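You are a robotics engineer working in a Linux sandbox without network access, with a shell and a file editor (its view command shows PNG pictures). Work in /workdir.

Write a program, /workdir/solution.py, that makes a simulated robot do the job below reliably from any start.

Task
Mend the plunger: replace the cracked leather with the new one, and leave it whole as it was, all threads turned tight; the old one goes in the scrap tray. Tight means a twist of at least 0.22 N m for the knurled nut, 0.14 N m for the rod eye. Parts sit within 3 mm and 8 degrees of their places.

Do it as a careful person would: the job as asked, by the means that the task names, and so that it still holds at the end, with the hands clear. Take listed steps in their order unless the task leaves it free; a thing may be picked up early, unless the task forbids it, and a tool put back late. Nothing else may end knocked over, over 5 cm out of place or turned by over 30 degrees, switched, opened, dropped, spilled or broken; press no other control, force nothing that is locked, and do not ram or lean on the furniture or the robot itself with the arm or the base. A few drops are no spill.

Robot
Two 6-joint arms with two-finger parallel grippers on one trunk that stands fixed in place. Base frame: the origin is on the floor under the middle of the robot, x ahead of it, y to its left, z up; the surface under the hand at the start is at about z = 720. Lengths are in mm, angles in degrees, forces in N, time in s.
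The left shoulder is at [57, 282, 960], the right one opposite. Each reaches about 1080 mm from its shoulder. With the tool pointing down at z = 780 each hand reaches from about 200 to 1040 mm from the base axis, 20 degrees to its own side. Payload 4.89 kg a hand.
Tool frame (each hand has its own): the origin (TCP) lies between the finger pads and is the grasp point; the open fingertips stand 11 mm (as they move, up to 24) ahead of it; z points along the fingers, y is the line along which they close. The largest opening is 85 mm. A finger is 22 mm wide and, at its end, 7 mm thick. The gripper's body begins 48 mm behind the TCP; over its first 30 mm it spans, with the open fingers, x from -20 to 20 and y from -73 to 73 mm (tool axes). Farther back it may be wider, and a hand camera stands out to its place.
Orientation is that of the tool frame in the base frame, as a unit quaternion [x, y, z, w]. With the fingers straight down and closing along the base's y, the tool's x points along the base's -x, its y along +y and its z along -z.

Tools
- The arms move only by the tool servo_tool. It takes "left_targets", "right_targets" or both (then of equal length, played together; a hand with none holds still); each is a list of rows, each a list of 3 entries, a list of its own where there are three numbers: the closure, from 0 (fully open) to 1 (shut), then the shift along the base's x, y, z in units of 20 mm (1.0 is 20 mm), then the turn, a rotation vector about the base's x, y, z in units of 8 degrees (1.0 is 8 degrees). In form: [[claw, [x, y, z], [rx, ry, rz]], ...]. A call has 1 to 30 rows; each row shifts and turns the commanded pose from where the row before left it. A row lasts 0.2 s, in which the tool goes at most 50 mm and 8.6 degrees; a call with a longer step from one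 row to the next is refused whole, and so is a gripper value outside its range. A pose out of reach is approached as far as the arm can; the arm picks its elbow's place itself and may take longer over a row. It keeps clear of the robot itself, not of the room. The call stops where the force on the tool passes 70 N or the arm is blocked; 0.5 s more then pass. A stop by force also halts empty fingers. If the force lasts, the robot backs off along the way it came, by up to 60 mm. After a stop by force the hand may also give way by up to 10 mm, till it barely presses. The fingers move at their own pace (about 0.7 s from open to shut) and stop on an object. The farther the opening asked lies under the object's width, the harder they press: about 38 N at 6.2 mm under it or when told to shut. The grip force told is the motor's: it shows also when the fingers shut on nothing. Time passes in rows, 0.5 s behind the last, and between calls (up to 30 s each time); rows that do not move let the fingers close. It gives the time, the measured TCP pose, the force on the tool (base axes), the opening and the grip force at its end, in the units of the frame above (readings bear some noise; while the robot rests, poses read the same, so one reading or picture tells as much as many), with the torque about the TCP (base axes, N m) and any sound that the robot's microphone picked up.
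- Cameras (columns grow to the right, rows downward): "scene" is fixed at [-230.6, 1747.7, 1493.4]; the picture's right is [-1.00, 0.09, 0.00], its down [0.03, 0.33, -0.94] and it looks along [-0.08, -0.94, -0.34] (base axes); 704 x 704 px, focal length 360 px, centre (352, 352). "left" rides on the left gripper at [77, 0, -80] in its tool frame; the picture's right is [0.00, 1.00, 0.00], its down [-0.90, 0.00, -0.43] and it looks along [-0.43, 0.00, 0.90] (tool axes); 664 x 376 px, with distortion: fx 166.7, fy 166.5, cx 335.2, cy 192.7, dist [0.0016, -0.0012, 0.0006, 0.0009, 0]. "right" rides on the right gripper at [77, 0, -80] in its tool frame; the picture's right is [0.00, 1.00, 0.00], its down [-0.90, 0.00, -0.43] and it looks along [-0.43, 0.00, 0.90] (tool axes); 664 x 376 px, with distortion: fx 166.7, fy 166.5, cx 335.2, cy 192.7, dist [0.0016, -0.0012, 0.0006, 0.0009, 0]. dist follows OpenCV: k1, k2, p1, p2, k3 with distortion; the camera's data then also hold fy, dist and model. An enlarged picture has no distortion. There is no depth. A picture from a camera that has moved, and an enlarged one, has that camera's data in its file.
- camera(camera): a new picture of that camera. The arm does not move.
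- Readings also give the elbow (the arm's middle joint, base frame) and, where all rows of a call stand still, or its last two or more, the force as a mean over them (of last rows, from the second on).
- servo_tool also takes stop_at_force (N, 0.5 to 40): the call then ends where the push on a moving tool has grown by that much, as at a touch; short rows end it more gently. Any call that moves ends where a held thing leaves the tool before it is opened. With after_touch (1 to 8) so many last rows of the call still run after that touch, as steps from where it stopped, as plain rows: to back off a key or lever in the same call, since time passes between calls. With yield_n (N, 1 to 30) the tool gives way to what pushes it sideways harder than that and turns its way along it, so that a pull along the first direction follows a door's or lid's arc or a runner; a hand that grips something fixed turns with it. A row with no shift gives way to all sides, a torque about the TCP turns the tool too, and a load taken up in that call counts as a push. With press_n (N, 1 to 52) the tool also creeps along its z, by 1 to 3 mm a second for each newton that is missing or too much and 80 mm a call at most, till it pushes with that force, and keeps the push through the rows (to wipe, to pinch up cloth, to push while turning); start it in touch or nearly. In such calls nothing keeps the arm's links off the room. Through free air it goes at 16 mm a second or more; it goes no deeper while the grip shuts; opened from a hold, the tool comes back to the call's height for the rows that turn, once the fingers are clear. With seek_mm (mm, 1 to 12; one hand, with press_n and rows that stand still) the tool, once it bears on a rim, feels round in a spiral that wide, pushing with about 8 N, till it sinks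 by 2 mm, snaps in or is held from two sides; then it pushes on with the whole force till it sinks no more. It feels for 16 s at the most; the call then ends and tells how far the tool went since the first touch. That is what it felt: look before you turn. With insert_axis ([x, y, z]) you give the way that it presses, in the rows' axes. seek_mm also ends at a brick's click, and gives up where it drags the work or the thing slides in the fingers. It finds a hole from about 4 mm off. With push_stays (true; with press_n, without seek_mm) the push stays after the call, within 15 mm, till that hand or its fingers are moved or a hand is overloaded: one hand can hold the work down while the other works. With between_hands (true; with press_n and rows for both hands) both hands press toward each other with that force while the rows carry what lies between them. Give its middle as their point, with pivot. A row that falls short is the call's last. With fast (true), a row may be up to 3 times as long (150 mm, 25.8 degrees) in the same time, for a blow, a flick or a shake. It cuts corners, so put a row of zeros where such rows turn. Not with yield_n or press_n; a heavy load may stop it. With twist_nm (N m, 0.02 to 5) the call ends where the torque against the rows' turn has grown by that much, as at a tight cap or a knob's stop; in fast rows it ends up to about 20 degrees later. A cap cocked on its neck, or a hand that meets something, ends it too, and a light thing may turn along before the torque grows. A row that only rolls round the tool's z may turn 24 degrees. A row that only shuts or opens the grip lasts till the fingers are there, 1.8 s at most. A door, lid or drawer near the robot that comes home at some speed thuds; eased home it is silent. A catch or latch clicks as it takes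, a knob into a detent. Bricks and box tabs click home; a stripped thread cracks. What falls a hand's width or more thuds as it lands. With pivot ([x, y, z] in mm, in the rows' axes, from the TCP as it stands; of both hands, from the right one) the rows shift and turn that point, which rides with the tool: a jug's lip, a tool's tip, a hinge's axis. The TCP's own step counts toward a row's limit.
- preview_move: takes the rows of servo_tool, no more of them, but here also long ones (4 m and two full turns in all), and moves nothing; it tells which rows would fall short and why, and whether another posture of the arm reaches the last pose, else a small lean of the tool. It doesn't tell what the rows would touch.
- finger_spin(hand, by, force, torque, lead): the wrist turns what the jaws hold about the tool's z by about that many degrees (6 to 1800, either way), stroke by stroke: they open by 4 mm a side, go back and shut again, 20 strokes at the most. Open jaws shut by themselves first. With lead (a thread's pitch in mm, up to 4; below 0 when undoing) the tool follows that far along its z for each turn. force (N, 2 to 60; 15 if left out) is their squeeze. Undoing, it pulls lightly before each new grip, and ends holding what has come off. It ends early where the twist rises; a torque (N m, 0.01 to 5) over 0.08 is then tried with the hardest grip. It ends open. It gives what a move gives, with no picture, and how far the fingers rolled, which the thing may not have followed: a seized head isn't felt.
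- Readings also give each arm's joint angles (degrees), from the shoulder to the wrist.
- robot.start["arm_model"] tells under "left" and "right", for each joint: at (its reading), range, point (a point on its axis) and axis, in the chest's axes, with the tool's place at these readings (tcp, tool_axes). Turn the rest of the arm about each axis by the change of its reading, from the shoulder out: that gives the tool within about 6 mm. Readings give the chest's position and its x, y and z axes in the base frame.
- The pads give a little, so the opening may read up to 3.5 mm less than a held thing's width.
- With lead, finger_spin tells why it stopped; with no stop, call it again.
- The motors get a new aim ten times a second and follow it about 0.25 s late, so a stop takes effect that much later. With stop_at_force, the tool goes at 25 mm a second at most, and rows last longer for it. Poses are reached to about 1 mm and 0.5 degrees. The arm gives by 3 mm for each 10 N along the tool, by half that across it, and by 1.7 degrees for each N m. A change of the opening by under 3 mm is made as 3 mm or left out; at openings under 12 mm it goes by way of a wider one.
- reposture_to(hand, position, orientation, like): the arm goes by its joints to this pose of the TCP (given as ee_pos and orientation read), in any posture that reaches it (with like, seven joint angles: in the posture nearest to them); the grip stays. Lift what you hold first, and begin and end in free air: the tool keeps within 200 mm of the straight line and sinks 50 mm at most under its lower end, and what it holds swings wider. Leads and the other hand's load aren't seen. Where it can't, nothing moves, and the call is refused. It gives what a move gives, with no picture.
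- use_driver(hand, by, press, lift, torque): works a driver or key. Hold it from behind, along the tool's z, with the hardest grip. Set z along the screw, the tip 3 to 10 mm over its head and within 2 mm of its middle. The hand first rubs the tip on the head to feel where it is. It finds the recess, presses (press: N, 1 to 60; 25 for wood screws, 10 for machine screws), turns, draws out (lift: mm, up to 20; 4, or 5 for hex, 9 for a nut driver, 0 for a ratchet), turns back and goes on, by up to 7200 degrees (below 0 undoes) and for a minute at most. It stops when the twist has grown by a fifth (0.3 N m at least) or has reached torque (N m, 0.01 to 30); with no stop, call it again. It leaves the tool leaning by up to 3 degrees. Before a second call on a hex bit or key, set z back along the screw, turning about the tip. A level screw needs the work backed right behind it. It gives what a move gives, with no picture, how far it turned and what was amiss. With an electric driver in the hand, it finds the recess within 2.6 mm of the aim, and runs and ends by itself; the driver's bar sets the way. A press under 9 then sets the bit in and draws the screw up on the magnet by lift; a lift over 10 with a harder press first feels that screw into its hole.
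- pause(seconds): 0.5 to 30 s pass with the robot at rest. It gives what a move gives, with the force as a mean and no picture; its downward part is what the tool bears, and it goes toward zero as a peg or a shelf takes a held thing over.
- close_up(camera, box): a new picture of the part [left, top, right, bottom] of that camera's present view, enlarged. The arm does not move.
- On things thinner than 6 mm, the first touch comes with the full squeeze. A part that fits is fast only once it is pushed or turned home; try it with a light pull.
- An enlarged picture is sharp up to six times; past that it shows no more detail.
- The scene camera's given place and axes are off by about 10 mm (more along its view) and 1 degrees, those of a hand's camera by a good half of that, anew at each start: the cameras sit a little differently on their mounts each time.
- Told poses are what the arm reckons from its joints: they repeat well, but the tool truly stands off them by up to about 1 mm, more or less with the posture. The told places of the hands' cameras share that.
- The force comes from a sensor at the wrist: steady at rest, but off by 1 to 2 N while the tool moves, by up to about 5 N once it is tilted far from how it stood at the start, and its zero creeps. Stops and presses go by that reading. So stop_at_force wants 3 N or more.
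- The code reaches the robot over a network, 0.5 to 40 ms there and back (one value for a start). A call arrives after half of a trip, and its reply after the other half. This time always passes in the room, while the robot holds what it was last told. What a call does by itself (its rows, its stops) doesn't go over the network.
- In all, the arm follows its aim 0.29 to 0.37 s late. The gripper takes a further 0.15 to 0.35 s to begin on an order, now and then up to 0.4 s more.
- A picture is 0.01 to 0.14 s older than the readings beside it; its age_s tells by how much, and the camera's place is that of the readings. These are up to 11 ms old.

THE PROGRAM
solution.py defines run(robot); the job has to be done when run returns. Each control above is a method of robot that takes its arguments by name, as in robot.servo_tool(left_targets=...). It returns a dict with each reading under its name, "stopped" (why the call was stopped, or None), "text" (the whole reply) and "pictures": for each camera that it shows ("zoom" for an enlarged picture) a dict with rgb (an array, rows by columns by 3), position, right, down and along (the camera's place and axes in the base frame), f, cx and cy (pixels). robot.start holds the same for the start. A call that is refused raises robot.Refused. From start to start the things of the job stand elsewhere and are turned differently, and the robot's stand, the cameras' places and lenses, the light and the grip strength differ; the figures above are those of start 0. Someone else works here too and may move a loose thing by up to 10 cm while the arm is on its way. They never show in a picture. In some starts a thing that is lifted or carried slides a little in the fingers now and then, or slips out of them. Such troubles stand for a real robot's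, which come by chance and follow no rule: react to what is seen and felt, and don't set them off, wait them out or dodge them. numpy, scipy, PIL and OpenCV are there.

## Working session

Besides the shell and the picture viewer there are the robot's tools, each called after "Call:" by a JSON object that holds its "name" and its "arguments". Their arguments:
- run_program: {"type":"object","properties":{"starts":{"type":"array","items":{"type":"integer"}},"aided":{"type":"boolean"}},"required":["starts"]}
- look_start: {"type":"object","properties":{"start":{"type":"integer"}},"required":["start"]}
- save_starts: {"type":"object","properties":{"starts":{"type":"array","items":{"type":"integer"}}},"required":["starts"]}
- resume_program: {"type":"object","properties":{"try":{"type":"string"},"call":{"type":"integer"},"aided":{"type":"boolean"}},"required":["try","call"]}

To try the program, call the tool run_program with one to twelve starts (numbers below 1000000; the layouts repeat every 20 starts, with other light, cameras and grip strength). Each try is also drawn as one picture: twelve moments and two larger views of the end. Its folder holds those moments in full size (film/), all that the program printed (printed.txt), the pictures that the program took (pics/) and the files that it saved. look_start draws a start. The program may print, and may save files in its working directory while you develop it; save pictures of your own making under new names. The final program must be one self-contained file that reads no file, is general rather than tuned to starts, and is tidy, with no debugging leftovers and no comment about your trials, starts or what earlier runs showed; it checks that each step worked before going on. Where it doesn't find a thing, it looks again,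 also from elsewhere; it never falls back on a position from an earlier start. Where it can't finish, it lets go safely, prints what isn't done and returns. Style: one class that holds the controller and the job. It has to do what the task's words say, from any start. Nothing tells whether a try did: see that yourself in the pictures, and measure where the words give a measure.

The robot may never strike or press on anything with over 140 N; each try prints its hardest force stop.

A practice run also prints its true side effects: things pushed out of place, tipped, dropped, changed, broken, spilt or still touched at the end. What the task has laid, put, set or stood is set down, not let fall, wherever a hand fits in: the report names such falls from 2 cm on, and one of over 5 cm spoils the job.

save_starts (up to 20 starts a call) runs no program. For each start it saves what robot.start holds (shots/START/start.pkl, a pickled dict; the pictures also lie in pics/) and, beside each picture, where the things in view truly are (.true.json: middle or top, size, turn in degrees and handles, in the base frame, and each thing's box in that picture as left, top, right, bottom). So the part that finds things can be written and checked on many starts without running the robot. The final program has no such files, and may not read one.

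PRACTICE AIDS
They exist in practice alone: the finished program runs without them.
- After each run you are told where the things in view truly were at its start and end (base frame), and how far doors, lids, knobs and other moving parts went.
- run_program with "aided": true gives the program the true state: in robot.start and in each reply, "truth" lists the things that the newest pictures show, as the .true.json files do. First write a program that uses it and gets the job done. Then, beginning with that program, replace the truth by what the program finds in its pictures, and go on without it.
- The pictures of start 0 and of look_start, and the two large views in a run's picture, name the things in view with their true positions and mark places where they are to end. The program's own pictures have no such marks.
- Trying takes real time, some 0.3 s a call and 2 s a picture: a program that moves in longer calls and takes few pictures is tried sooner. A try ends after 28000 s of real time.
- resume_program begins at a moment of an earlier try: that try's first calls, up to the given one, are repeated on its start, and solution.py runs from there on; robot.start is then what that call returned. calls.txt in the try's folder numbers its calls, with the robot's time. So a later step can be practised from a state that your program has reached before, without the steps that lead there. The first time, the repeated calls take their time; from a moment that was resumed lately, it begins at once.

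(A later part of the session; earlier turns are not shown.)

View /workdir/pics/m0.png

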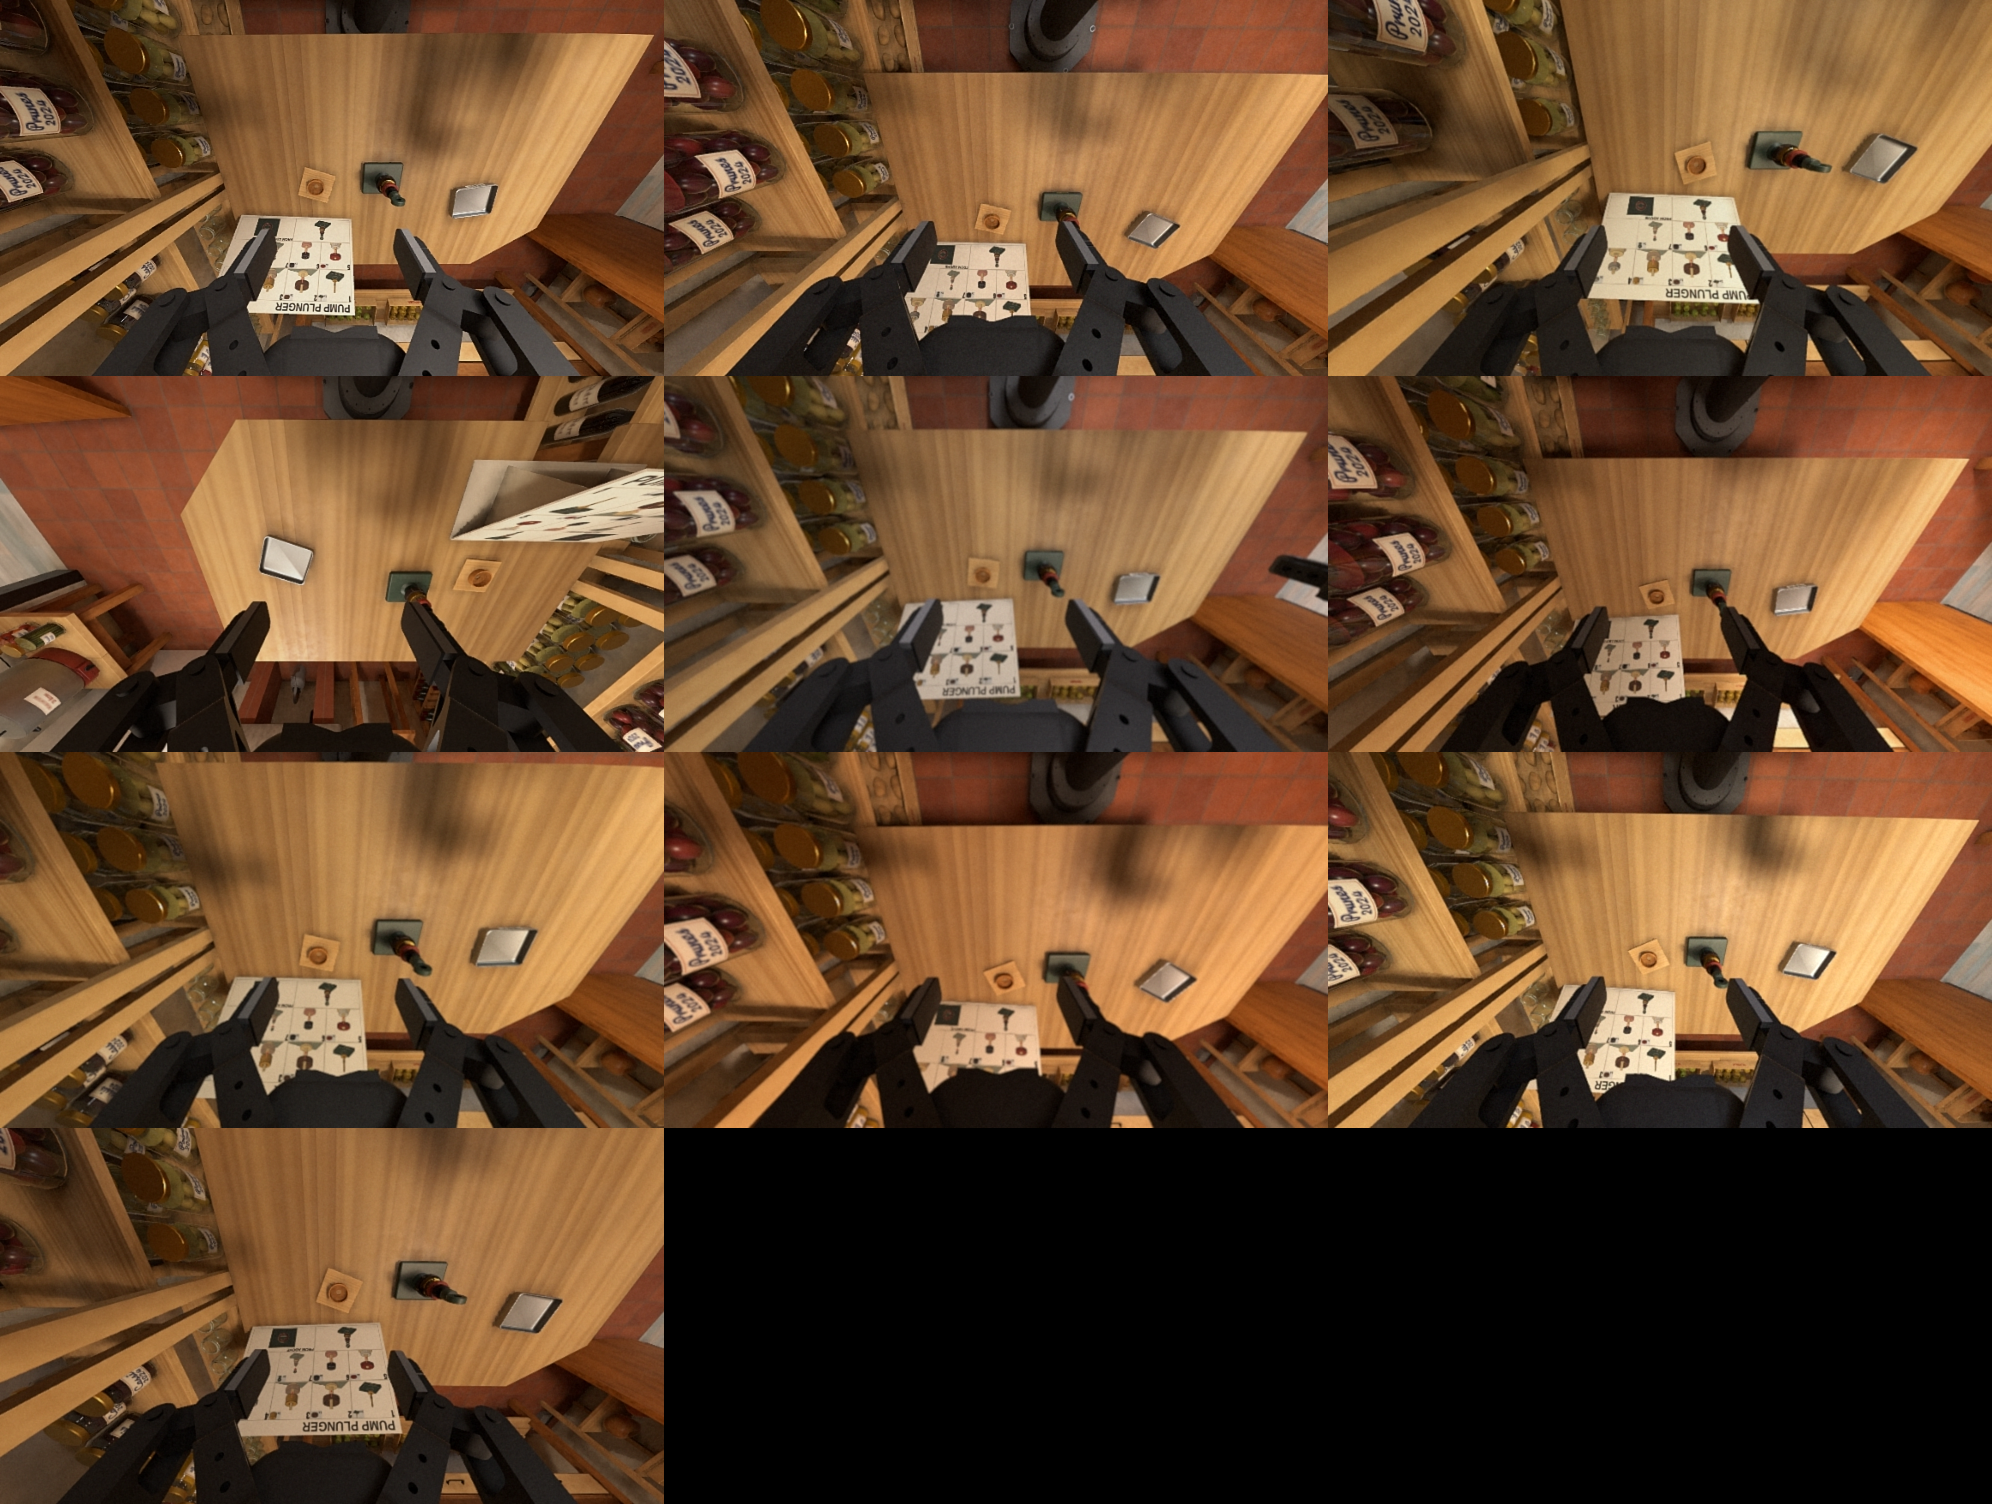

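View /workdir/pics/m1.png

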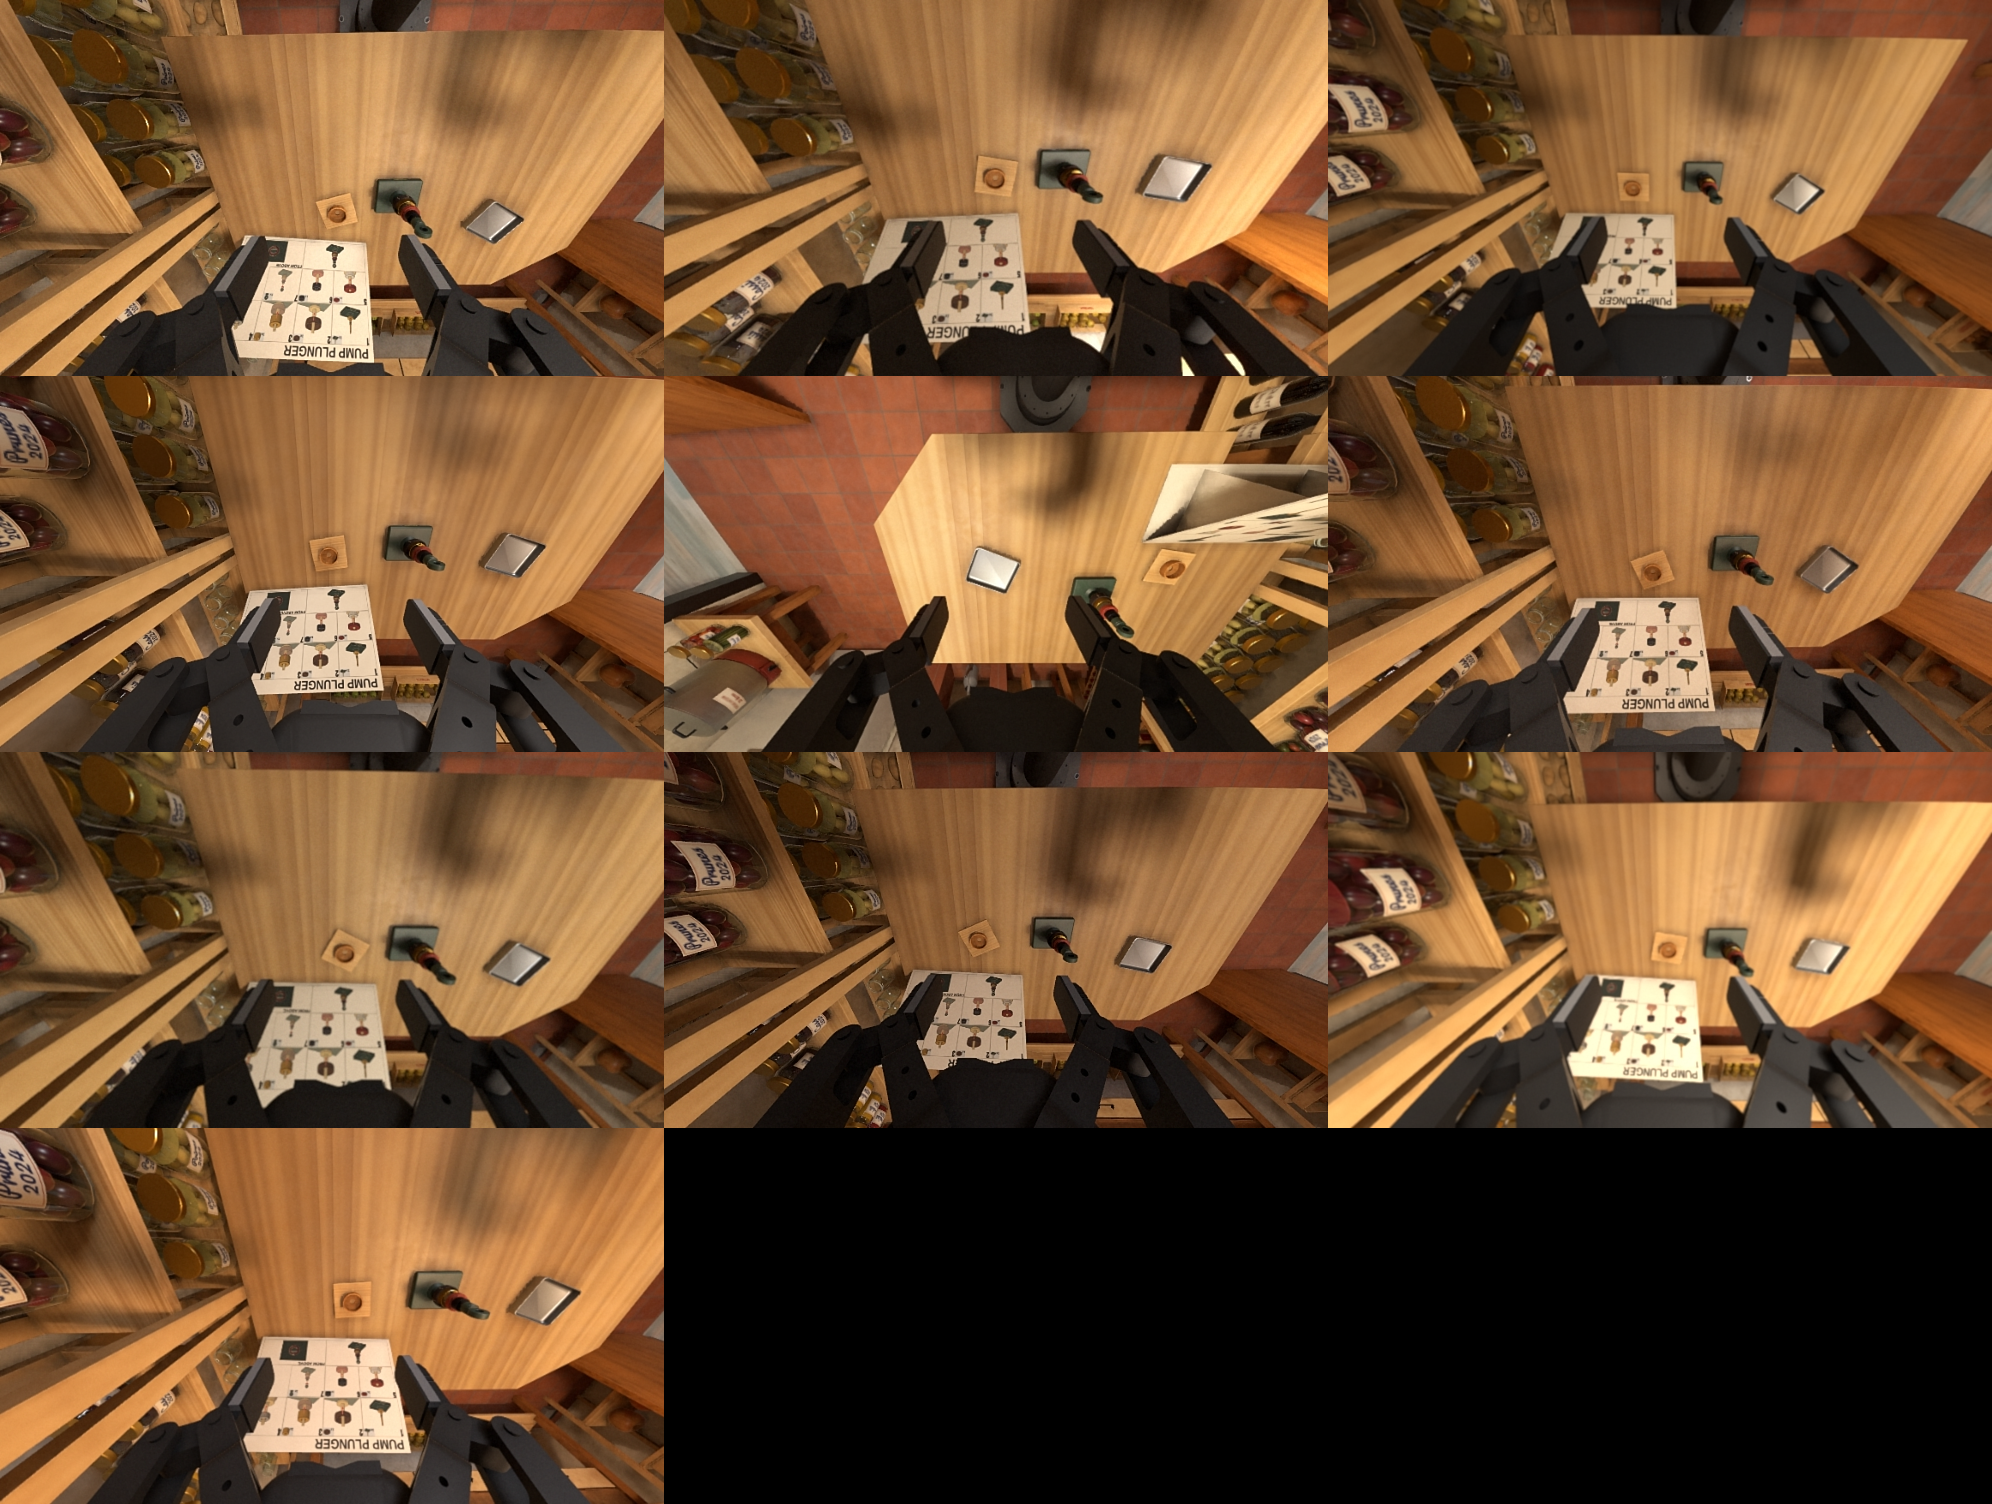

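```bash
mkdir -p /workdir/dev; cd /workdir; cat > dev/base.py <<'EOF'
import numpy as np, cv2, pickle
from scipy.spatial.transform import Rotation as Rot
from PIL import Image

DOWN = Rot.from_quat([0, 1, 0, 0])
def rz(a): return Rot.from_euler('z', a, degrees=True)
def ry(a): return Rot.from_euler('y', a, degrees=True)
def rx(a): return Rot.from_euler('x', a, degrees=True)

class Ctl:
    def __init__(s, robot):
        s.r = robot; s.last = robot.start; s.claw = {'left': 0., 'right': 0.}; s.n = 0
    def pos(s, h): return np.array(s.last[h + '_ee_pos'], float)
    def rot(s, h): return Rot.from_quat(s.last[h + '_orientation'])
    def show(s, h, tag=''):
        l = s.last
        print(tag, 't', l['t'], l[h+'_ee_pos'], np.round((s.rot(h)*DOWN.inv()).as_rotvec(degrees=True),1), 'F', l[h+'_ft_force'], 'M', l[h+'_moment'], 'op', l[h+'_opening'], l[h+'_finger_force'], 'J', l[h+'_joint angles'], 'stop', l['stopped'])
    def extra(s):
        for ln in s.last['text'].split('\n'):
            if not ln.startswith(('t:', 'left_', 'right_', 'chest')): print('   >>', ln)
    def servo(s, h, rows, **kw):
        s.last = s.r.servo_tool(**{h + '_targets': rows}, **kw)
        return s.last
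    def move(s, h, p=None, R=None, claw=None, step=40., astep=8., hold=0, **kw):
        if claw is not None: s.claw[h] = claw
        d = np.zeros(3) if p is None else np.array(p, float) - s.pos(h)
        w = np.zeros(3) if R is None else (R * s.rot(h).inv()).as_rotvec(degrees=True)
        n = max(1, int(np.ceil(max(np.linalg.norm(d) / step, np.linalg.norm(w) / astep))))
        rows = [[s.claw[h], (d / n / 20).tolist(), (w / n / 8).tolist()]] * n + [[s.claw[h], [0,0,0],[0,0,0]]]*hold
        for i in range(0, len(rows), 30):
            s.servo(h, rows[i:i+30], **kw)
            if s.last['stopped']: break
        return s.last
    def grip(s, h, opening):
        s.claw[h] = float(np.clip(1 - opening / 85., 0, 1))
        return s.servo(h, [[s.claw[h], [0,0,0],[0,0,0]]])
    def cam(s, c, name=None):
        r = s.r.camera(camera=c); p = r['pictures'][c]
        if name: s.save(p, name)
        return p
    def zoom(s, c, box, name=None):
        r = s.r.close_up(camera=c, box=[int(b) for b in box]); p = r['pictures']['zoom']
        if name: s.save(p, name)
        return p
    def save(s, p, name):
        Image.fromarray(p['rgb']).save(name + '.png'); pickle.dump(p, open(name + '.pkl', 'wb'))
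    def proj(s, p, X):
        d = np.array(X, float) - p['position']
        z = d @ p['along']
        return np.array([p['cx'] + p['f'] * (d @ p['right']) / z, p['cy'] + p.get('fy', p['f']) * (d @ p['down']) / z])
    def zoom_at(s, c, X, half, name=None, p=None):
        p = p or s.cam(c)
        u = s.proj(p, X); k = p['f'] * half / ((np.array(X) - p['position']) @ p['along'])
        H, W = p['rgb'].shape[:2]
        return s.zoom(c, [max(0,u[0]-k), max(0,u[1]-k), min(W,u[0]+k), min(H,u[1]+k)], name)
EOF
cat dev/base.py > solution.py; cat >> solution.py <<'EOF'

def run(robot):
    c = Ctl(robot)
    T = {t['name']: t for t in robot.start['truth']} if isinstance(robot.start['truth'], list) else robot.start['truth']
    print(robot.start['truth'])
    h = 'right'
    # leaflet
    c.move(h, [640, -320, 1020], ry(-35) * DOWN); c.show(h); c.extra()
    print(c.last.keys(), c.last['pictures'].keys())
    p = c.cam(h, 'a_leaf')
    z = c.zoom_at(h, [895, -320, 853], 240, 'a_leaf_zoom', p); print({k:(v if k!='rgb' else v.shape) for k,v in z.items()})
    c.move(h, [540, -20, 1020], ry(-35) * DOWN); c.show(h)
    c.move(h, [560, -20, 850], ry(-45) * DOWN); c.show(h)
    p = c.cam(h, 'a_pl')
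    z = c.zoom_at(h, [650, -20, 830], 110, 'a_pl_zoom', p); print({k:(v if k!='rgb' else v.shape) for k,v in z.items()})
    z = c.zoom_at(h, [650, -20, 805], 45, 'a_pl_zoom2', p); print({k:(v if k!='rgb' else v.shape) for k,v in z.items()})
    z = c.zoom_at(h, [650, -20, 870], 45, 'a_pl_zoom3', p)
    c.move(h, [540, -20, 1000], DOWN); c.show(h)
    c.move(h, [660, -242, 950], DOWN); c.show(h)
    c.move(h, [660, -242, 800], DOWN); c.show(h)
    p = c.cam(h, 'a_nl')
    z = c.zoom_at(h, [678, -242, 740], 70, 'a_nl_zoom', p)
    c.move(h, [660, -242, 1000], DOWN); c.show(h)
EOF
```

```text
(no output)
```

Call:
{"name": "run_program", "arguments": {"starts": [0], "aided": true}}

```text
start 0: the program ran to its end; ended at 17 s after 15 calls; force stops 0; side effects: none; picture: runs/002_start0/film.png
truly, at the start (base frame, mm): new leather middle [678.0, -242.0, 740.0], turned -108.0 degrees; follower ring middle [650.0, -20.0, 794.0], turned -90.0 degrees; valve disc middle [650.0, -20.0, 829.0], turned -90.0 degrees; valve weight middle [650.0, -20.0, 844.0], turned -90.0 degrees; rod eye middle [650.0, -20.0, 887.0], turned -90.0 degrees; cracked leather middle [650.0, -20.0, 785.0], turned -90.0 degrees; scrap tin top [738.0, 315.0, 724.0], turned -81.0 degrees
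truly, at the end (base frame, mm): new leather middle [678.0, -242.0, 740.0], turned -108.0 degrees; follower ring middle [650.0, -20.0, 794.0], turned -90.0 degrees; valve disc middle [650.0, -20.0, 829.0], turned -90.0 degrees; valve weight middle [650.0, -20.0, 844.0], turned -90.0 degrees; knurled nut middle [650.0, -20.0, 816.0], turned -90.0 degrees; rod eye middle [650.0, -20.0, 887.0], turned -90.0 degrees; cracked leather middle [650.0, -20.0, 785.0], turned -90.0 degrees; scrap tin top [738.0, 315.0, 724.0], turned -81.0 degrees; leather board middle [678.0, -242.0, 725.0], turned -108.0 degrees; pump leaflet middle [905.0, -330.0, 853.0], turned -93.0 degrees; plunger stand middle [650.0, -20.0, 797.0], turned -90.0 degrees
 {'name': 'scrap tin', 'top': [738.0, 315.0, 724.0], 'size': [134.0, 114.0], 'yaw': -81.0}]
 t 2.1 [639.9, -319.9, 1019.8] [  0.  -35.    0.1] F [-1.6, -0.4, 0.6] M [0.0, -0.15, 0.05] op 85.2 0.1 J [-4.5, 3.7, 0.0, 121.0, 159.6, 87.3, -3.8] stop None
   >> right joints allow a turn about the tool's z of: [170.0, -170.0]
dict_keys(['stopped', 'text', 't', 'left_ee_pos', 'left_orientation', 'left_ft_force', 'left_moment', 'left_opening', 'left_finger_force', 'left_joint angles', 'left_elbow', 'right_ee_pos', 'right_orientation', 'right_ft_force', 'right_moment', 'right_opening', 'right_finger_force', 'right_joint angles', 'right_elbow', "right joints allow a turn about the tool's z of", 'chest position', 'chest axes', 'truth', 'pictures']) dict_keys([])
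{'position': array([ 530.4, -320.6, 1041.6]), 'right': array([-0.0024,  1.    , -0.0022]), 'down': array([0.4929, 0.003 , 0.8701]), 'along': array([ 0.8701,  0.0011, -0.4929]), 'f': 321.5, 'cx': 333.7, 'cy': 177.2, 'age_s': 0.028, 'rgb': (377, 664, 3)}
 t 4.8 [540.3, -19.9, 1019.7] [ -0.1 -35.    0. ] F [-1.6, -1.4, 0.7] M [0.1, -0.15, 0.14] op 85.2 0.0 J [34.8, 12.2, 0.0, 109.7, 151.7, 109.3, 29.6] stop None
 t 6.4 [559.5, -20.6, 850.4] [  0.1 -45.2  -0.1] F [-1.8, -1.4, 0.6] M [0.07, -0.11, 0.15] op 85.2 0.1 J [35.5, 35.2, 0.0, 118.1, 192.6, 114.3, 26.9] stop None
{'position': array([448.1, -21.3, 852.4]), 'right': array([6.e-04, 1.e+00, 3.e-04]), 'down': array([ 3.317e-01, -6.000e-04,  9.434e-01]), 'along': array([ 9.434e-01, -4.000e-04, -3.317e-01]), 'f': 339.2, 'cx': 331.6, 'cy': 111.6, 'age_s': 0.024, 'rgb': (377, 664, 3)}
{'position': array([448.2, -21.3, 852.6]), 'right': array([6.e-04, 1.e+00, 5.e-04]), 'down': array([ 3.318e-01, -7.000e-04,  9.434e-01]), 'along': array([ 9.434e-01, -4.000e-04, -3.318e-01]), 'f': 858.8, 'cx': 330.5, 'cy': 96.6, 'age_s': 0.038, 'rgb': (377, 664, 3)}
 t 10.2 [540.1, -19.2, 999.3] [-0.1  0.1  0. ] F [0.2, -0.3, -0.3] M [0.02, 0.02, -0.02] op 85.2 0.1 J [27.5, 19.0, 0.0, 88.8, 107.7, 90.1, 27.5] stop None
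 t 13.1 [659.9, -242.5, 950.5] [-0.1  0.1  0. ] F [-0.5, -0.1, -0.2] M [-0.01, -0.06, -0.02] op 85.2 0.1 J [4.2, 21.4, 0.0, 93.2, 114.5, 90.1, 4.1] stop None
 t 14.5 [660.7, -241.2, 800.5] [ 0.3 -0.1  0. ] F [-0.4, -0.6, -0.1] M [0.08, -0.07, -0.02] op 85.2 0.1 J [4.1, 33.0, 0.0, 101.5, 134.6, 89.7, 4.1] stop None
 t 16.7 [659.5, -242.3, 1000.3] [-0.1  0.   0. ] F [-0.3, -0.2, -0.3] M [0.01, -0.06, -0.03] op 85.2 0.0 J [4.2, 18.9, 0.0, 88.8, 107.7, 90.1, 4.1] stop None
```

```bash
cd /workdir; ls -R runs/002_start0 | head -60; cat runs/002_start0/calls.txt; cat runs/002_start0/printed.txt | head -5 | cut -c1-1500
```

```text
runs/002_start0:
a_leaf.pkl
a_leaf.png
a_leaf_zoom.pkl
a_leaf_zoom.png
a_nl.pkl
a_nl.png
a_nl_zoom.pkl
a_nl_zoom.png
a_pl.pkl
a_pl.png
a_pl_zoom.pkl
a_pl_zoom.png
a_pl_zoom2.pkl
a_pl_zoom2.png
a_pl_zoom3.pkl
a_pl_zoom3.png
calls.txt
film
film.png
pics
printed.txt
solution.py

runs/002_start0/film:
00_0s.png
01_0s.png
02_6s.png
03_6s.png
04_6s.png
05_6s.png
06_13s.png
07_13s.png
08_13s.png
09_13s.png
10_17s.png
11_17s.png

runs/002_start0/pics:
000_left.json
000_left.png
000_right.json
000_right.png
000_scene.json
000_scene.png
002_right.json
002_right.png
003_zoom.json
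003_zoom.png
007_right.json
007_right.png
008_zoom.json
008_zoom.png
009_zoom.json
009_zoom.png
010_zoom.json
010_zoom.png
015_right.json
015_right.png
016_zoom.json
1 2.1 s servo_tool
2 2.1 s camera
3 2.4 s close_up
4 4.8 s servo_tool
5 6.4 s servo_tool
6 6.5 s camera
7 6.8 s close_up
8 7.0 s close_up
9 7.3 s close_up
10 10.2 s servo_tool
11 13.1 s servo_tool
12 14.5 s servo_tool
13 14.6 s camera
14 14.8 s close_up
15 16.7 s servo_tool
[{'name': 'new leather', 'centre': [678.0, -242.0, 740.0], 'size': [58.0, 58.0, 20.0], 'yaw': -108.0, 'tilt': 0, 'foot_top_z': [730.0, 750.0]}, {'name': 'follower ring', 'centre': [650.0, -20.0, 794.0], 'size': [46.0, 46.0, 30.0], 'yaw': -90.0, 'tilt': 0, 'foot_top_z': [779.0, 809.0]}, {'name': 'valve disc', 'centre': [650.0, -20.0, 829.0], 'size': [44.0, 44.0, 12.0], 'yaw': -90.0, 'tilt': 0, 'foot_top_z': [823.0, 835.0]}, {'name': 'valve weight', 'centre': [650.0, -20.0, 844.0], 'size': [32.0, 32.0, 18.0], 'yaw': -90.0, 'tilt': 0, 'foot_top_z': [835.0, 853.0]}, {'name': 'rod eye', 'centre': [650.0, -20.0, 887.0], 'size': [34.0, 26.0, 51.0], 'yaw': -90.0, 'tilt': 0, 'foot_top_z': [862.0, 913.0]}, {'name': 'cracked leather', 'centre': [650.0, -20.0, 785.0], 'size': [58.0, 58.0, 20.0], 'yaw': -90.0, 'tilt': 0, 'foot_top_z': [775.0, 795.0]}, {'name': 'scrap tin', 'top': [738.0, 315.0, 724.0], 'size': [134.0, 114.0], 'yaw': -81.0}]
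 t 2.1 [639.9, -319.9, 1019.8] [  0.  -35.    0.1] F [-1.6, -0.4, 0.6] M [0.0, -0.15, 0.05] op 85.2 0.1 J [-4.5, 3.7, 0.0, 121.0, 159.6, 87.3, -3.8] stop None
   >> right joints allow a turn about the tool's z of: [170.0, -170.0]
dict_keys(['stopped', 'text', 't', 'left_ee_pos', 'left_orientation', 'left_ft_force', 'left_moment', 'left_opening', 'left_finger_force', 'left_joint angles', 'left_elbow', 'right_ee_pos', 'right_orientation', 'right_ft_force', 'right_moment', 'right_opening', 'right_finger_force', 'right_joint angles', 'right_elbow', "right joints allow a turn about the tool's z of", 'chest position', 'chest axes', 'truth', 'pictures']) dict_keys([])
{'position': array([ 530.4, -320.6, 1041.6]), 'right': array([-0.0024,  1.    , -0.0022]), 'down': array([0.4929, 0.003 , 0.8701]), 'along': array([ 0.8701,  0.0011, -0.4929]), 'f': 321.5, 'cx': 333.7, 'cy': 177.2, 'age_s': 0.028, 'rgb': (377, 664, 3)}
```

View /workdir/runs/002_start0/film.png

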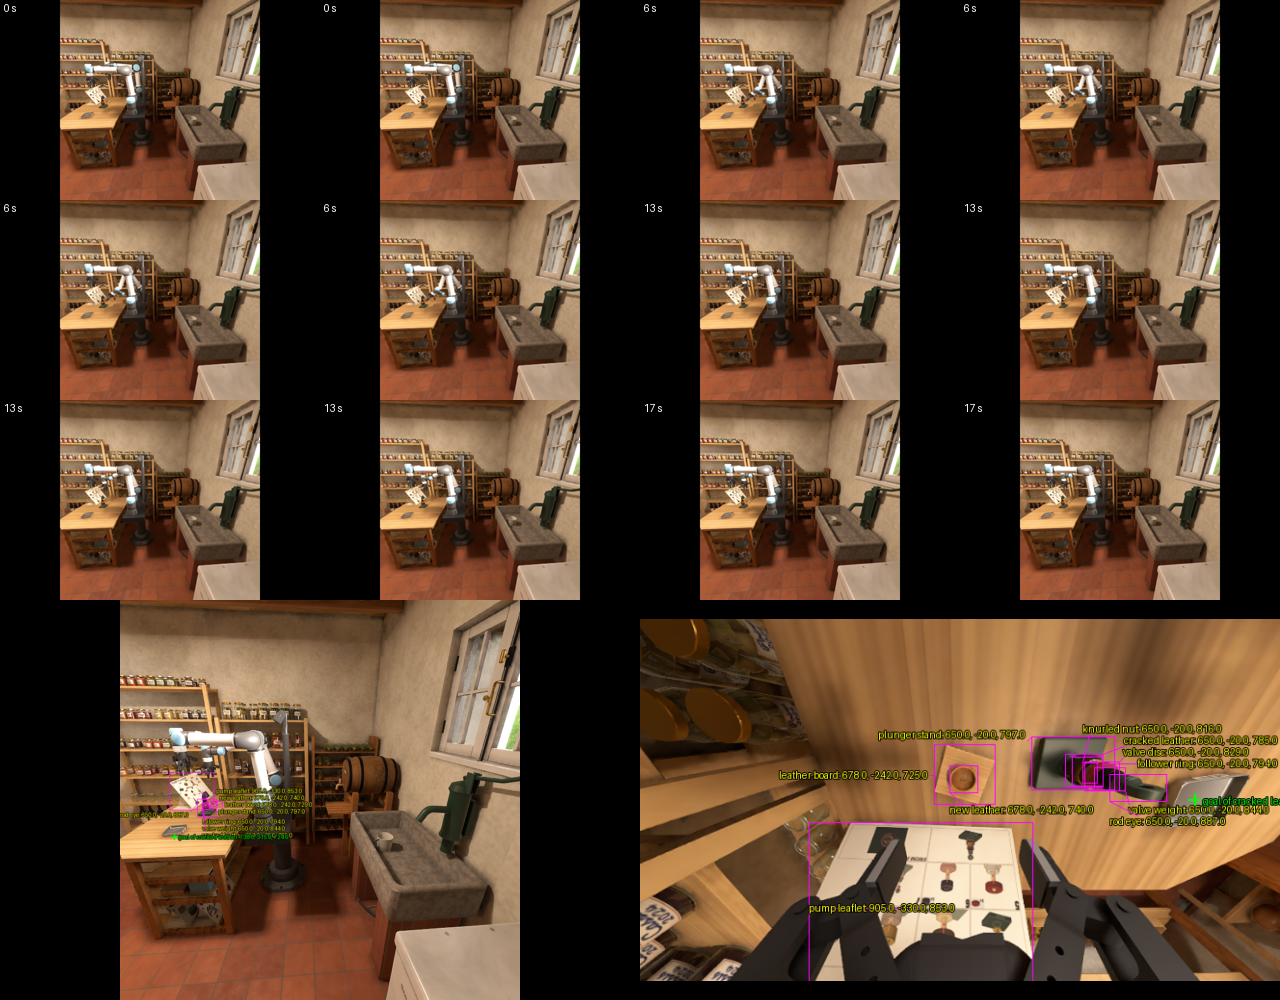

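```bash
cd /workdir; cat > dev/mont.py <<'EOF'
import sys
from PIL import Image, ImageDraw
# mont.py out cols [rot] files...
out=sys.argv[1]; cols=int(sys.argv[2]); fs=sys.argv[3:]
rot=0; sc=1.0
while fs and fs[0].startswith('-'):
    if fs[0]=='-r': rot=180
    elif fs[0].startswith('-s'): sc=float(fs[0][2:])
    fs=fs[1:]
ims=[Image.open(f).convert('RGB').rotate(rot) for f in fs]
ims=[i.resize((int(i.width*sc),int(i.height*sc)),Image.LANCZOS) for i in ims]
w=max(i.width for i in ims); h=max(i.height for i in ims)
M=Image.new('RGB',(w*cols,h*((len(ims)+cols-1)//cols)))
d=ImageDraw.Draw(M)
for k,(i,f) in enumerate(zip(ims,fs)):
    M.paste(i,((k%cols)*w,(k//cols)*h)); d.text(((k%cols)*w+3,(k//cols)*h+3),'/'.join(f.split('/')[-2:]),fill=(0,255,255))
M.save(out)
EOF
R=runs/002_start0; python3 dev/mont.py pics/m.png 2 -r $R/a_leaf_zoom.png $R/a_pl.png $R/a_pl_zoom.png $R/a_pl_zoom2.png $R/a_pl_zoom3.png $R/a_nl_zoom.png
```

```text
(no output)
```

View /workdir/pics/m.png

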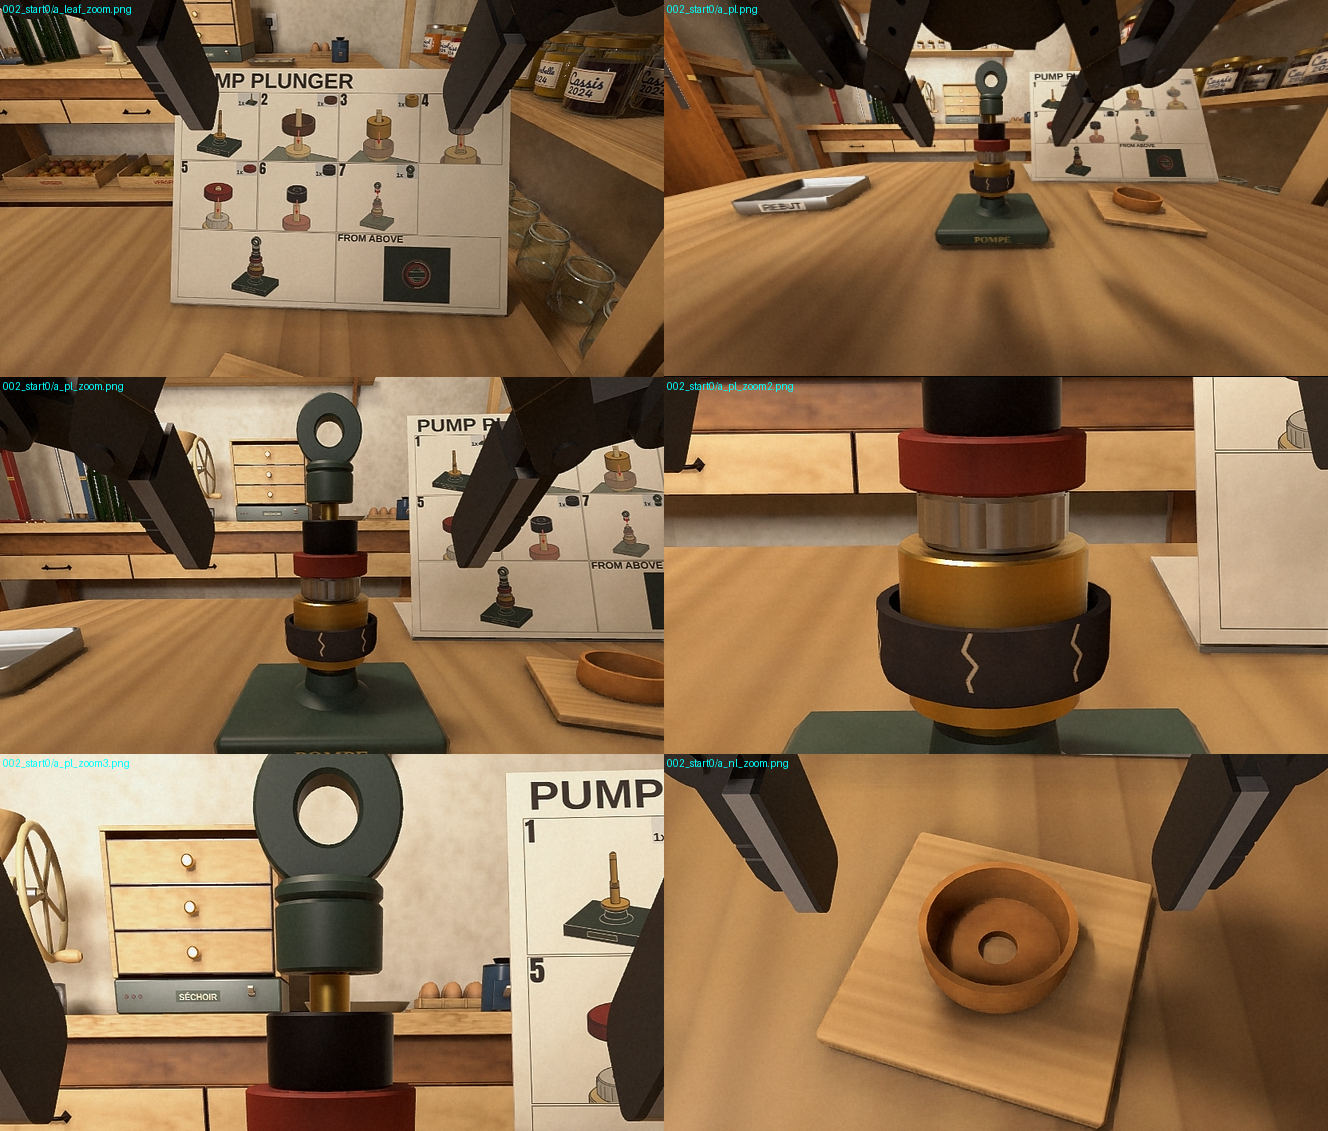

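```bash
cd /workdir; cat >> dev/base.py <<'EOF'
    def truth(s, names=None, c='scene'):
        if c: s.last_t = s.r.camera(camera=c)['truth']
        else: s.last_t = s.last['truth']
        for t in s.last_t:
            if names is None or any(n in t['name'] for n in names): print('      T', t['name'], t.get('centre', t.get('top')), 'yaw', t['yaw'], 'tilt', t.get('tilt'))
    def roll(s, h, deg, dz=0., per=20., **kw):
        n = max(1, int(np.ceil(abs(deg) / per)))
        rows = [[s.claw[h], [0, 0, dz / n / 20], [0, 0, deg / n / 8]]] * n
        return s.servo(h, rows, **kw)
EOF
cat dev/base.py > solution.py; cat >> solution.py <<'EOF'

def run(robot):
    c = Ctl(robot)
    h = 'right'
    c.move(h, [720, -320, 1010], ry(-45) * DOWN); c.show(h)
    p = c.cam(h, 'a_leaf')
    z = c.zoom_at(h, [920, -220, 890], 75, 'a_leaf1', p)
    z = c.zoom_at(h, [920, -420, 890], 75, 'a_leaf2', p)
    z = c.zoom_at(h, [880, -220, 810], 75, 'a_leaf3', p)
    z = c.zoom_at(h, [880, -420, 810], 75, 'a_leaf4', p)
    c.move(h, [650, -200, 1020], DOWN)
    c.move(h, [650, -20, 980], rz(-90) * DOWN); c.show(h); c.extra()
    c.move(h, [650, -20, 909], rz(-90) * DOWN); c.show(h)
    c.move(h, [650, -20, 909], rz(-90) * DOWN, hold=2); c.show(h)
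    p = c.cam(h, 'b0')
    z = c.zoom_at(h, [650, -20, 880], 40, 'b0z', p)
    c.grip(h, 0); c.show(h, 'grip'); c.extra()
    c.move(h, hold=2); c.show(h, 'grip')
    z = c.zoom_at(h, [650, -20, 880], 40, 'b1z', p)
    c.truth(['eye', 'stand'], h)
    for i in range(6):
        c.roll(h, 4, per=2); c.show(h, 'roll'); c.extra()
    c.truth(['eye', 'stand'], h)
    for i in range(4):
        c.roll(h, 39); c.show(h, 'roll'); c.extra()
        c.truth(['eye', 'stand'], None)
    c.truth(['eye', 'stand'], h)
EOF
```

```text
(no output)
```

Call:
{"name": "run_program", "arguments": {"starts": [0], "aided": true}}

```text
start 0: the program ran to its end; ended at 26 s after 28 calls; force stops 0; side effects: plunger eye is still touched; picture: runs/003_start0/film.png
truly, at the start (base frame, mm): new leather middle [678.0, -242.0, 740.0], turned -108.0 degrees; follower ring middle [650.0, -20.0, 794.0], turned -90.0 degrees; valve disc middle [650.0, -20.0, 829.0], turned -90.0 degrees; valve weight middle [650.0, -20.0, 844.0], turned -90.0 degrees; rod eye middle [650.0, -20.0, 887.0], turned -90.0 degrees; cracked leather middle [650.0, -20.0, 785.0], turned -90.0 degrees; scrap tin top [738.0, 315.0, 724.0], turned -81.0 degrees
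truly, at the end (base frame, mm): new leather middle [678.0, -242.0, 740.0], turned -108.0 degrees; follower ring middle [650.0, -20.0, 794.0], turned -90.0 degrees; valve disc middle [650.0, -20.0, 829.0], turned -90.0 degrees; valve weight middle [650.0, -20.0, 844.0], turned -90.0 degrees; knurled nut middle [650.0, -20.0, 816.0], turned -90.0 degrees; rod eye middle [650.0, -20.0, 888.0], turned 90.0 degrees; cracked leather middle [650.0, -20.0, 785.0], turned -90.0 degrees; scrap tin top [738.0, 315.0, 724.0], turned -81.0 degrees; plunger stand middle [650.0, -20.0, 797.0], turned -90.0 degrees; leather board middle [678.0, -242.0, 725.0], turned -108.0 degrees; scrap tray middle [738.0, 315.0, 732.0], turned -81.0 degrees; pump leaflet middle [905.0, -330.0, 853.0], turned -93.0 degrees
[0.0, 0.5, 0.1] M [-0.1, -0.02, -0.2] op 12.1 37.9 J [23.2, 34.6, 0.0, 79.2, 113.8, 89.7, 101.6] stop None
   >> right joints allow a turn about the tool's z of: [70.0, -270.0]
roll t 19.4 [650.0, -20.0, 909.1] [  0.1   0.4 -74.2] F [-0.4, -0.5, 0.2] M [0.06, -0.07, -0.17] op 12.1 37.8 J [23.2, 34.6, 0.0, 79.2, 113.8, 89.7, 97.4] stop None
   >> right joints allow a turn about the tool's z of: [70.0, -270.0]
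roll t 20.4 [650.0, -20.0, 909.1] [  0.1   0.4 -69.9] F [0.4, 0.0, -0.2] M [-0.01, 0.06, -0.09] op 12.1 37.4 J [23.2, 34.6, 0.0, 79.2, 113.8, 89.7, 93.1] stop None
   >> right joints allow a turn about the tool's z of: [80.0, -260.0]
roll t 21.5 [650.0, -20.0, 909.1] [  0.1   0.4 -66.1] F [-0.2, 0.0, 0.3] M [-0.04, -0.04, -0.1] op 12.1 38.2 J [23.2, 34.6, 0.0, 79.2, 113.8, 89.7, 89.3] stop None
   >> right joints allow a turn about the tool's z of: [80.0, -260.0]
      T rod eye [650.0, -20.0, 888.0] yaw -66.0 tilt 0
      T plunger stand [650.0, -20.0, 797.0] yaw -90.0 tilt 0
roll t 22.6 [650.2, -19.9, 909.3] [  0.1   0.3 -27. ] F [0.5, 0.0, -0.1] M [0.02, -0.03, -0.04] op 12.1 37.7 J [23.2, 34.7, 0.0, 79.0, 113.5, 89.8, 50.2] stop None
   >> right joints allow a turn about the tool's z of: [120.0, -220.0]
      T rod eye [650.0, -20.0, 888.0] yaw -27.0 tilt 0
      T plunger stand [650.0, -20.0, 797.0] yaw -90.0 tilt 0
roll t 23.6 [650.2, -19.8, 909.4] [ 0.1  0.2 12.3] F [1.1, 3.3, 0.1] M [0.03, 0.0, -0.05] op 12.1 37.7 J [23.3, 34.7, 0.0, 78.9, 113.5, 89.9, 11.0] stop None
   >> right joints allow a turn about the tool's z of: [160.0, -180.0]
      T rod eye [650.0, -20.0, 888.0] yaw 12.0 tilt 0
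      T plunger stand [650.0, -20.0, 797.0] yaw -90.0 tilt 0
roll t 24.7 [650.1, -19.6, 909.6] [ 0.   0.2 51.4] F [0.8, 2.8, 2.2] M [0.02, 0.02, -0.07] op 12.1 38.0 J [23.3, 34.7, 0.0, 78.9, 113.5, 90.0, -28.1] stop None
   >> right joints allow a turn about the tool's z of: [200.0, -140.0]
      T rod eye [650.0, -20.0, 888.0] yaw 51.0 tilt 0
      T plunger stand [650.0, -20.0, 797.0] yaw -90.0 tilt 0
roll t 25.7 [649.8, -19.5, 909.5] [-0.   0.1 90.2] F [0.2, 3.4, 2.3] M [-0.06, -0.03, -0.04] op 12.1 37.8 J [23.3, 34.7, 0.0, 79.0, 113.6, 90.0, -66.9] stop None
   >> right joints allow a turn about the tool's z of: [240.0, -100.0]
      T rod eye [650.0, -20.0, 888.0] yaw 90.0 tilt 0
      T plunger stand [650.0, -20.0, 797.0] yaw -90.0 tilt 0
      T rod eye [650.0, -20.0, 888.0] yaw 90.0 tilt 0
      T plunger stand [650.0, -20.0, 797.0] yaw -90.0 tilt 0
```

```bash
cd /workdir; R=runs/003_start0; grep -v '>>' $R/printed.txt | head -16; python3 dev/mont.py pics/m.png 2 -r $R/a_leaf1.png $R/a_leaf2.png $R/a_leaf3.png $R/a_leaf4.png $R/b0.png $R/b1z.png
```

```text
 t 2.5 [719.9, -320.7, 1010.7] [ -0.1 -44.9  -0.2] F [-1.9, -1.1, 0.2] M [0.02, -0.17, 0.13] op 85.2 0.1 J [-4.0, 15.6, 0.0, 115.5, 175.9, 87.3, -2.6] stop None
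 t 8.8 [649.9, -20.7, 979.9] [  0.    0.4 -90.3] F [-0.5, 0.2, -0.1] M [-0.04, -0.09, -0.03] op 85.2 0.0 J [23.2, 31.3, 0.0, 73.6, 104.8, 89.8, 113.5] stop None
 t 9.8 [650.4, -19.7, 909.1] [  0.   -0.5 -90.2] F [-0.4, -0.1, 0.3] M [-0.02, -0.03, -0.01] op 85.2 0.0 J [23.5, 34.7, 0.0, 79.2, 114.1, 90.4, 113.6] stop None
 t 11.1 [650.2, -20.1, 909.0] [  0.1   0.3 -89.7] F [0.3, 0.1, 0.2] M [-0.04, 0.03, -0.02] op 85.2 0.1 J [23.2, 34.6, 0.0, 79.3, 113.9, 89.7, 112.9] stop None
grip t 13.6 [649.9, -20.1, 909.0] [  0.1   0.3 -89.7] F [-1.5, 0.0, 0.3] M [-0.01, -0.06, -0.04] op 12.1 38.1 J [23.2, 34.6, 0.0, 79.3, 113.9, 89.7, 112.9] stop None
grip t 14.9 [649.9, -20.1, 909.0] [  0.1   0.3 -89.7] F [-1.1, 0.2, 0.7] M [-0.05, 0.02, -0.05] op 12.1 37.7 J [23.2, 34.6, 0.0, 79.3, 113.9, 89.7, 112.9] stop None
      T rod eye [650.0, -20.0, 887.0] yaw -90.0 tilt 0
      T plunger stand [650.0, -20.0, 797.0] yaw -90.0 tilt 0
roll t 16.3 [649.9, -20.1, 909.0] [  0.1   0.4 -86.4] F [-0.3, 0.0, -0.3] M [0.01, -0.02, -0.24] op 12.1 38.5 J [23.2, 34.6, 0.0, 79.3, 113.9, 89.7, 109.6] stop None
roll t 17.3 [650.0, -20.1, 909.0] [  0.1   0.4 -82.1] F [-0.2, -0.1, 0.3] M [0.01, -0.05, -0.23] op 12.1 38.4 J [23.2, 34.6, 0.0, 79.3, 113.9, 89.7, 105.4] stop None
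roll t 18.4 [650.0, -20.0, 909.1] [  0.1   0.4 -78.4] F [0.0, 0.5, 0.1] M [-0.1, -0.02, -0.2] op 12.1 37.9 J [23.2, 34.6, 0.0, 79.2, 113.8, 89.7, 101.6] stop None
roll t 19.4 [650.0, -20.0, 909.1] [  0.1   0.4 -74.2] F [-0.4, -0.5, 0.2] M [0.06, -0.07, -0.17] op 12.1 37.8 J [23.2, 34.6, 0.0, 79.2, 113.8, 89.7, 97.4] stop None
roll t 20.4 [650.0, -20.0, 909.1] [  0.1   0.4 -69.9] F [0.4, 0.0, -0.2] M [-0.01, 0.06, -0.09] op 12.1 37.4 J [23.2, 34.6, 0.0, 79.2, 113.8, 89.7, 93.1] stop None
roll t 21.5 [650.0, -20.0, 909.1] [  0.1   0.4 -66.1] F [-0.2, 0.0, 0.3] M [-0.04, -0.04, -0.1] op 12.1 38.2 J [23.2, 34.6, 0.0, 79.2, 113.8, 89.7, 89.3] stop None
      T rod eye [650.0, -20.0, 888.0] yaw -66.0 tilt 0
      T plunger stand [650.0, -20.0, 797.0] yaw -90.0 tilt 0
```

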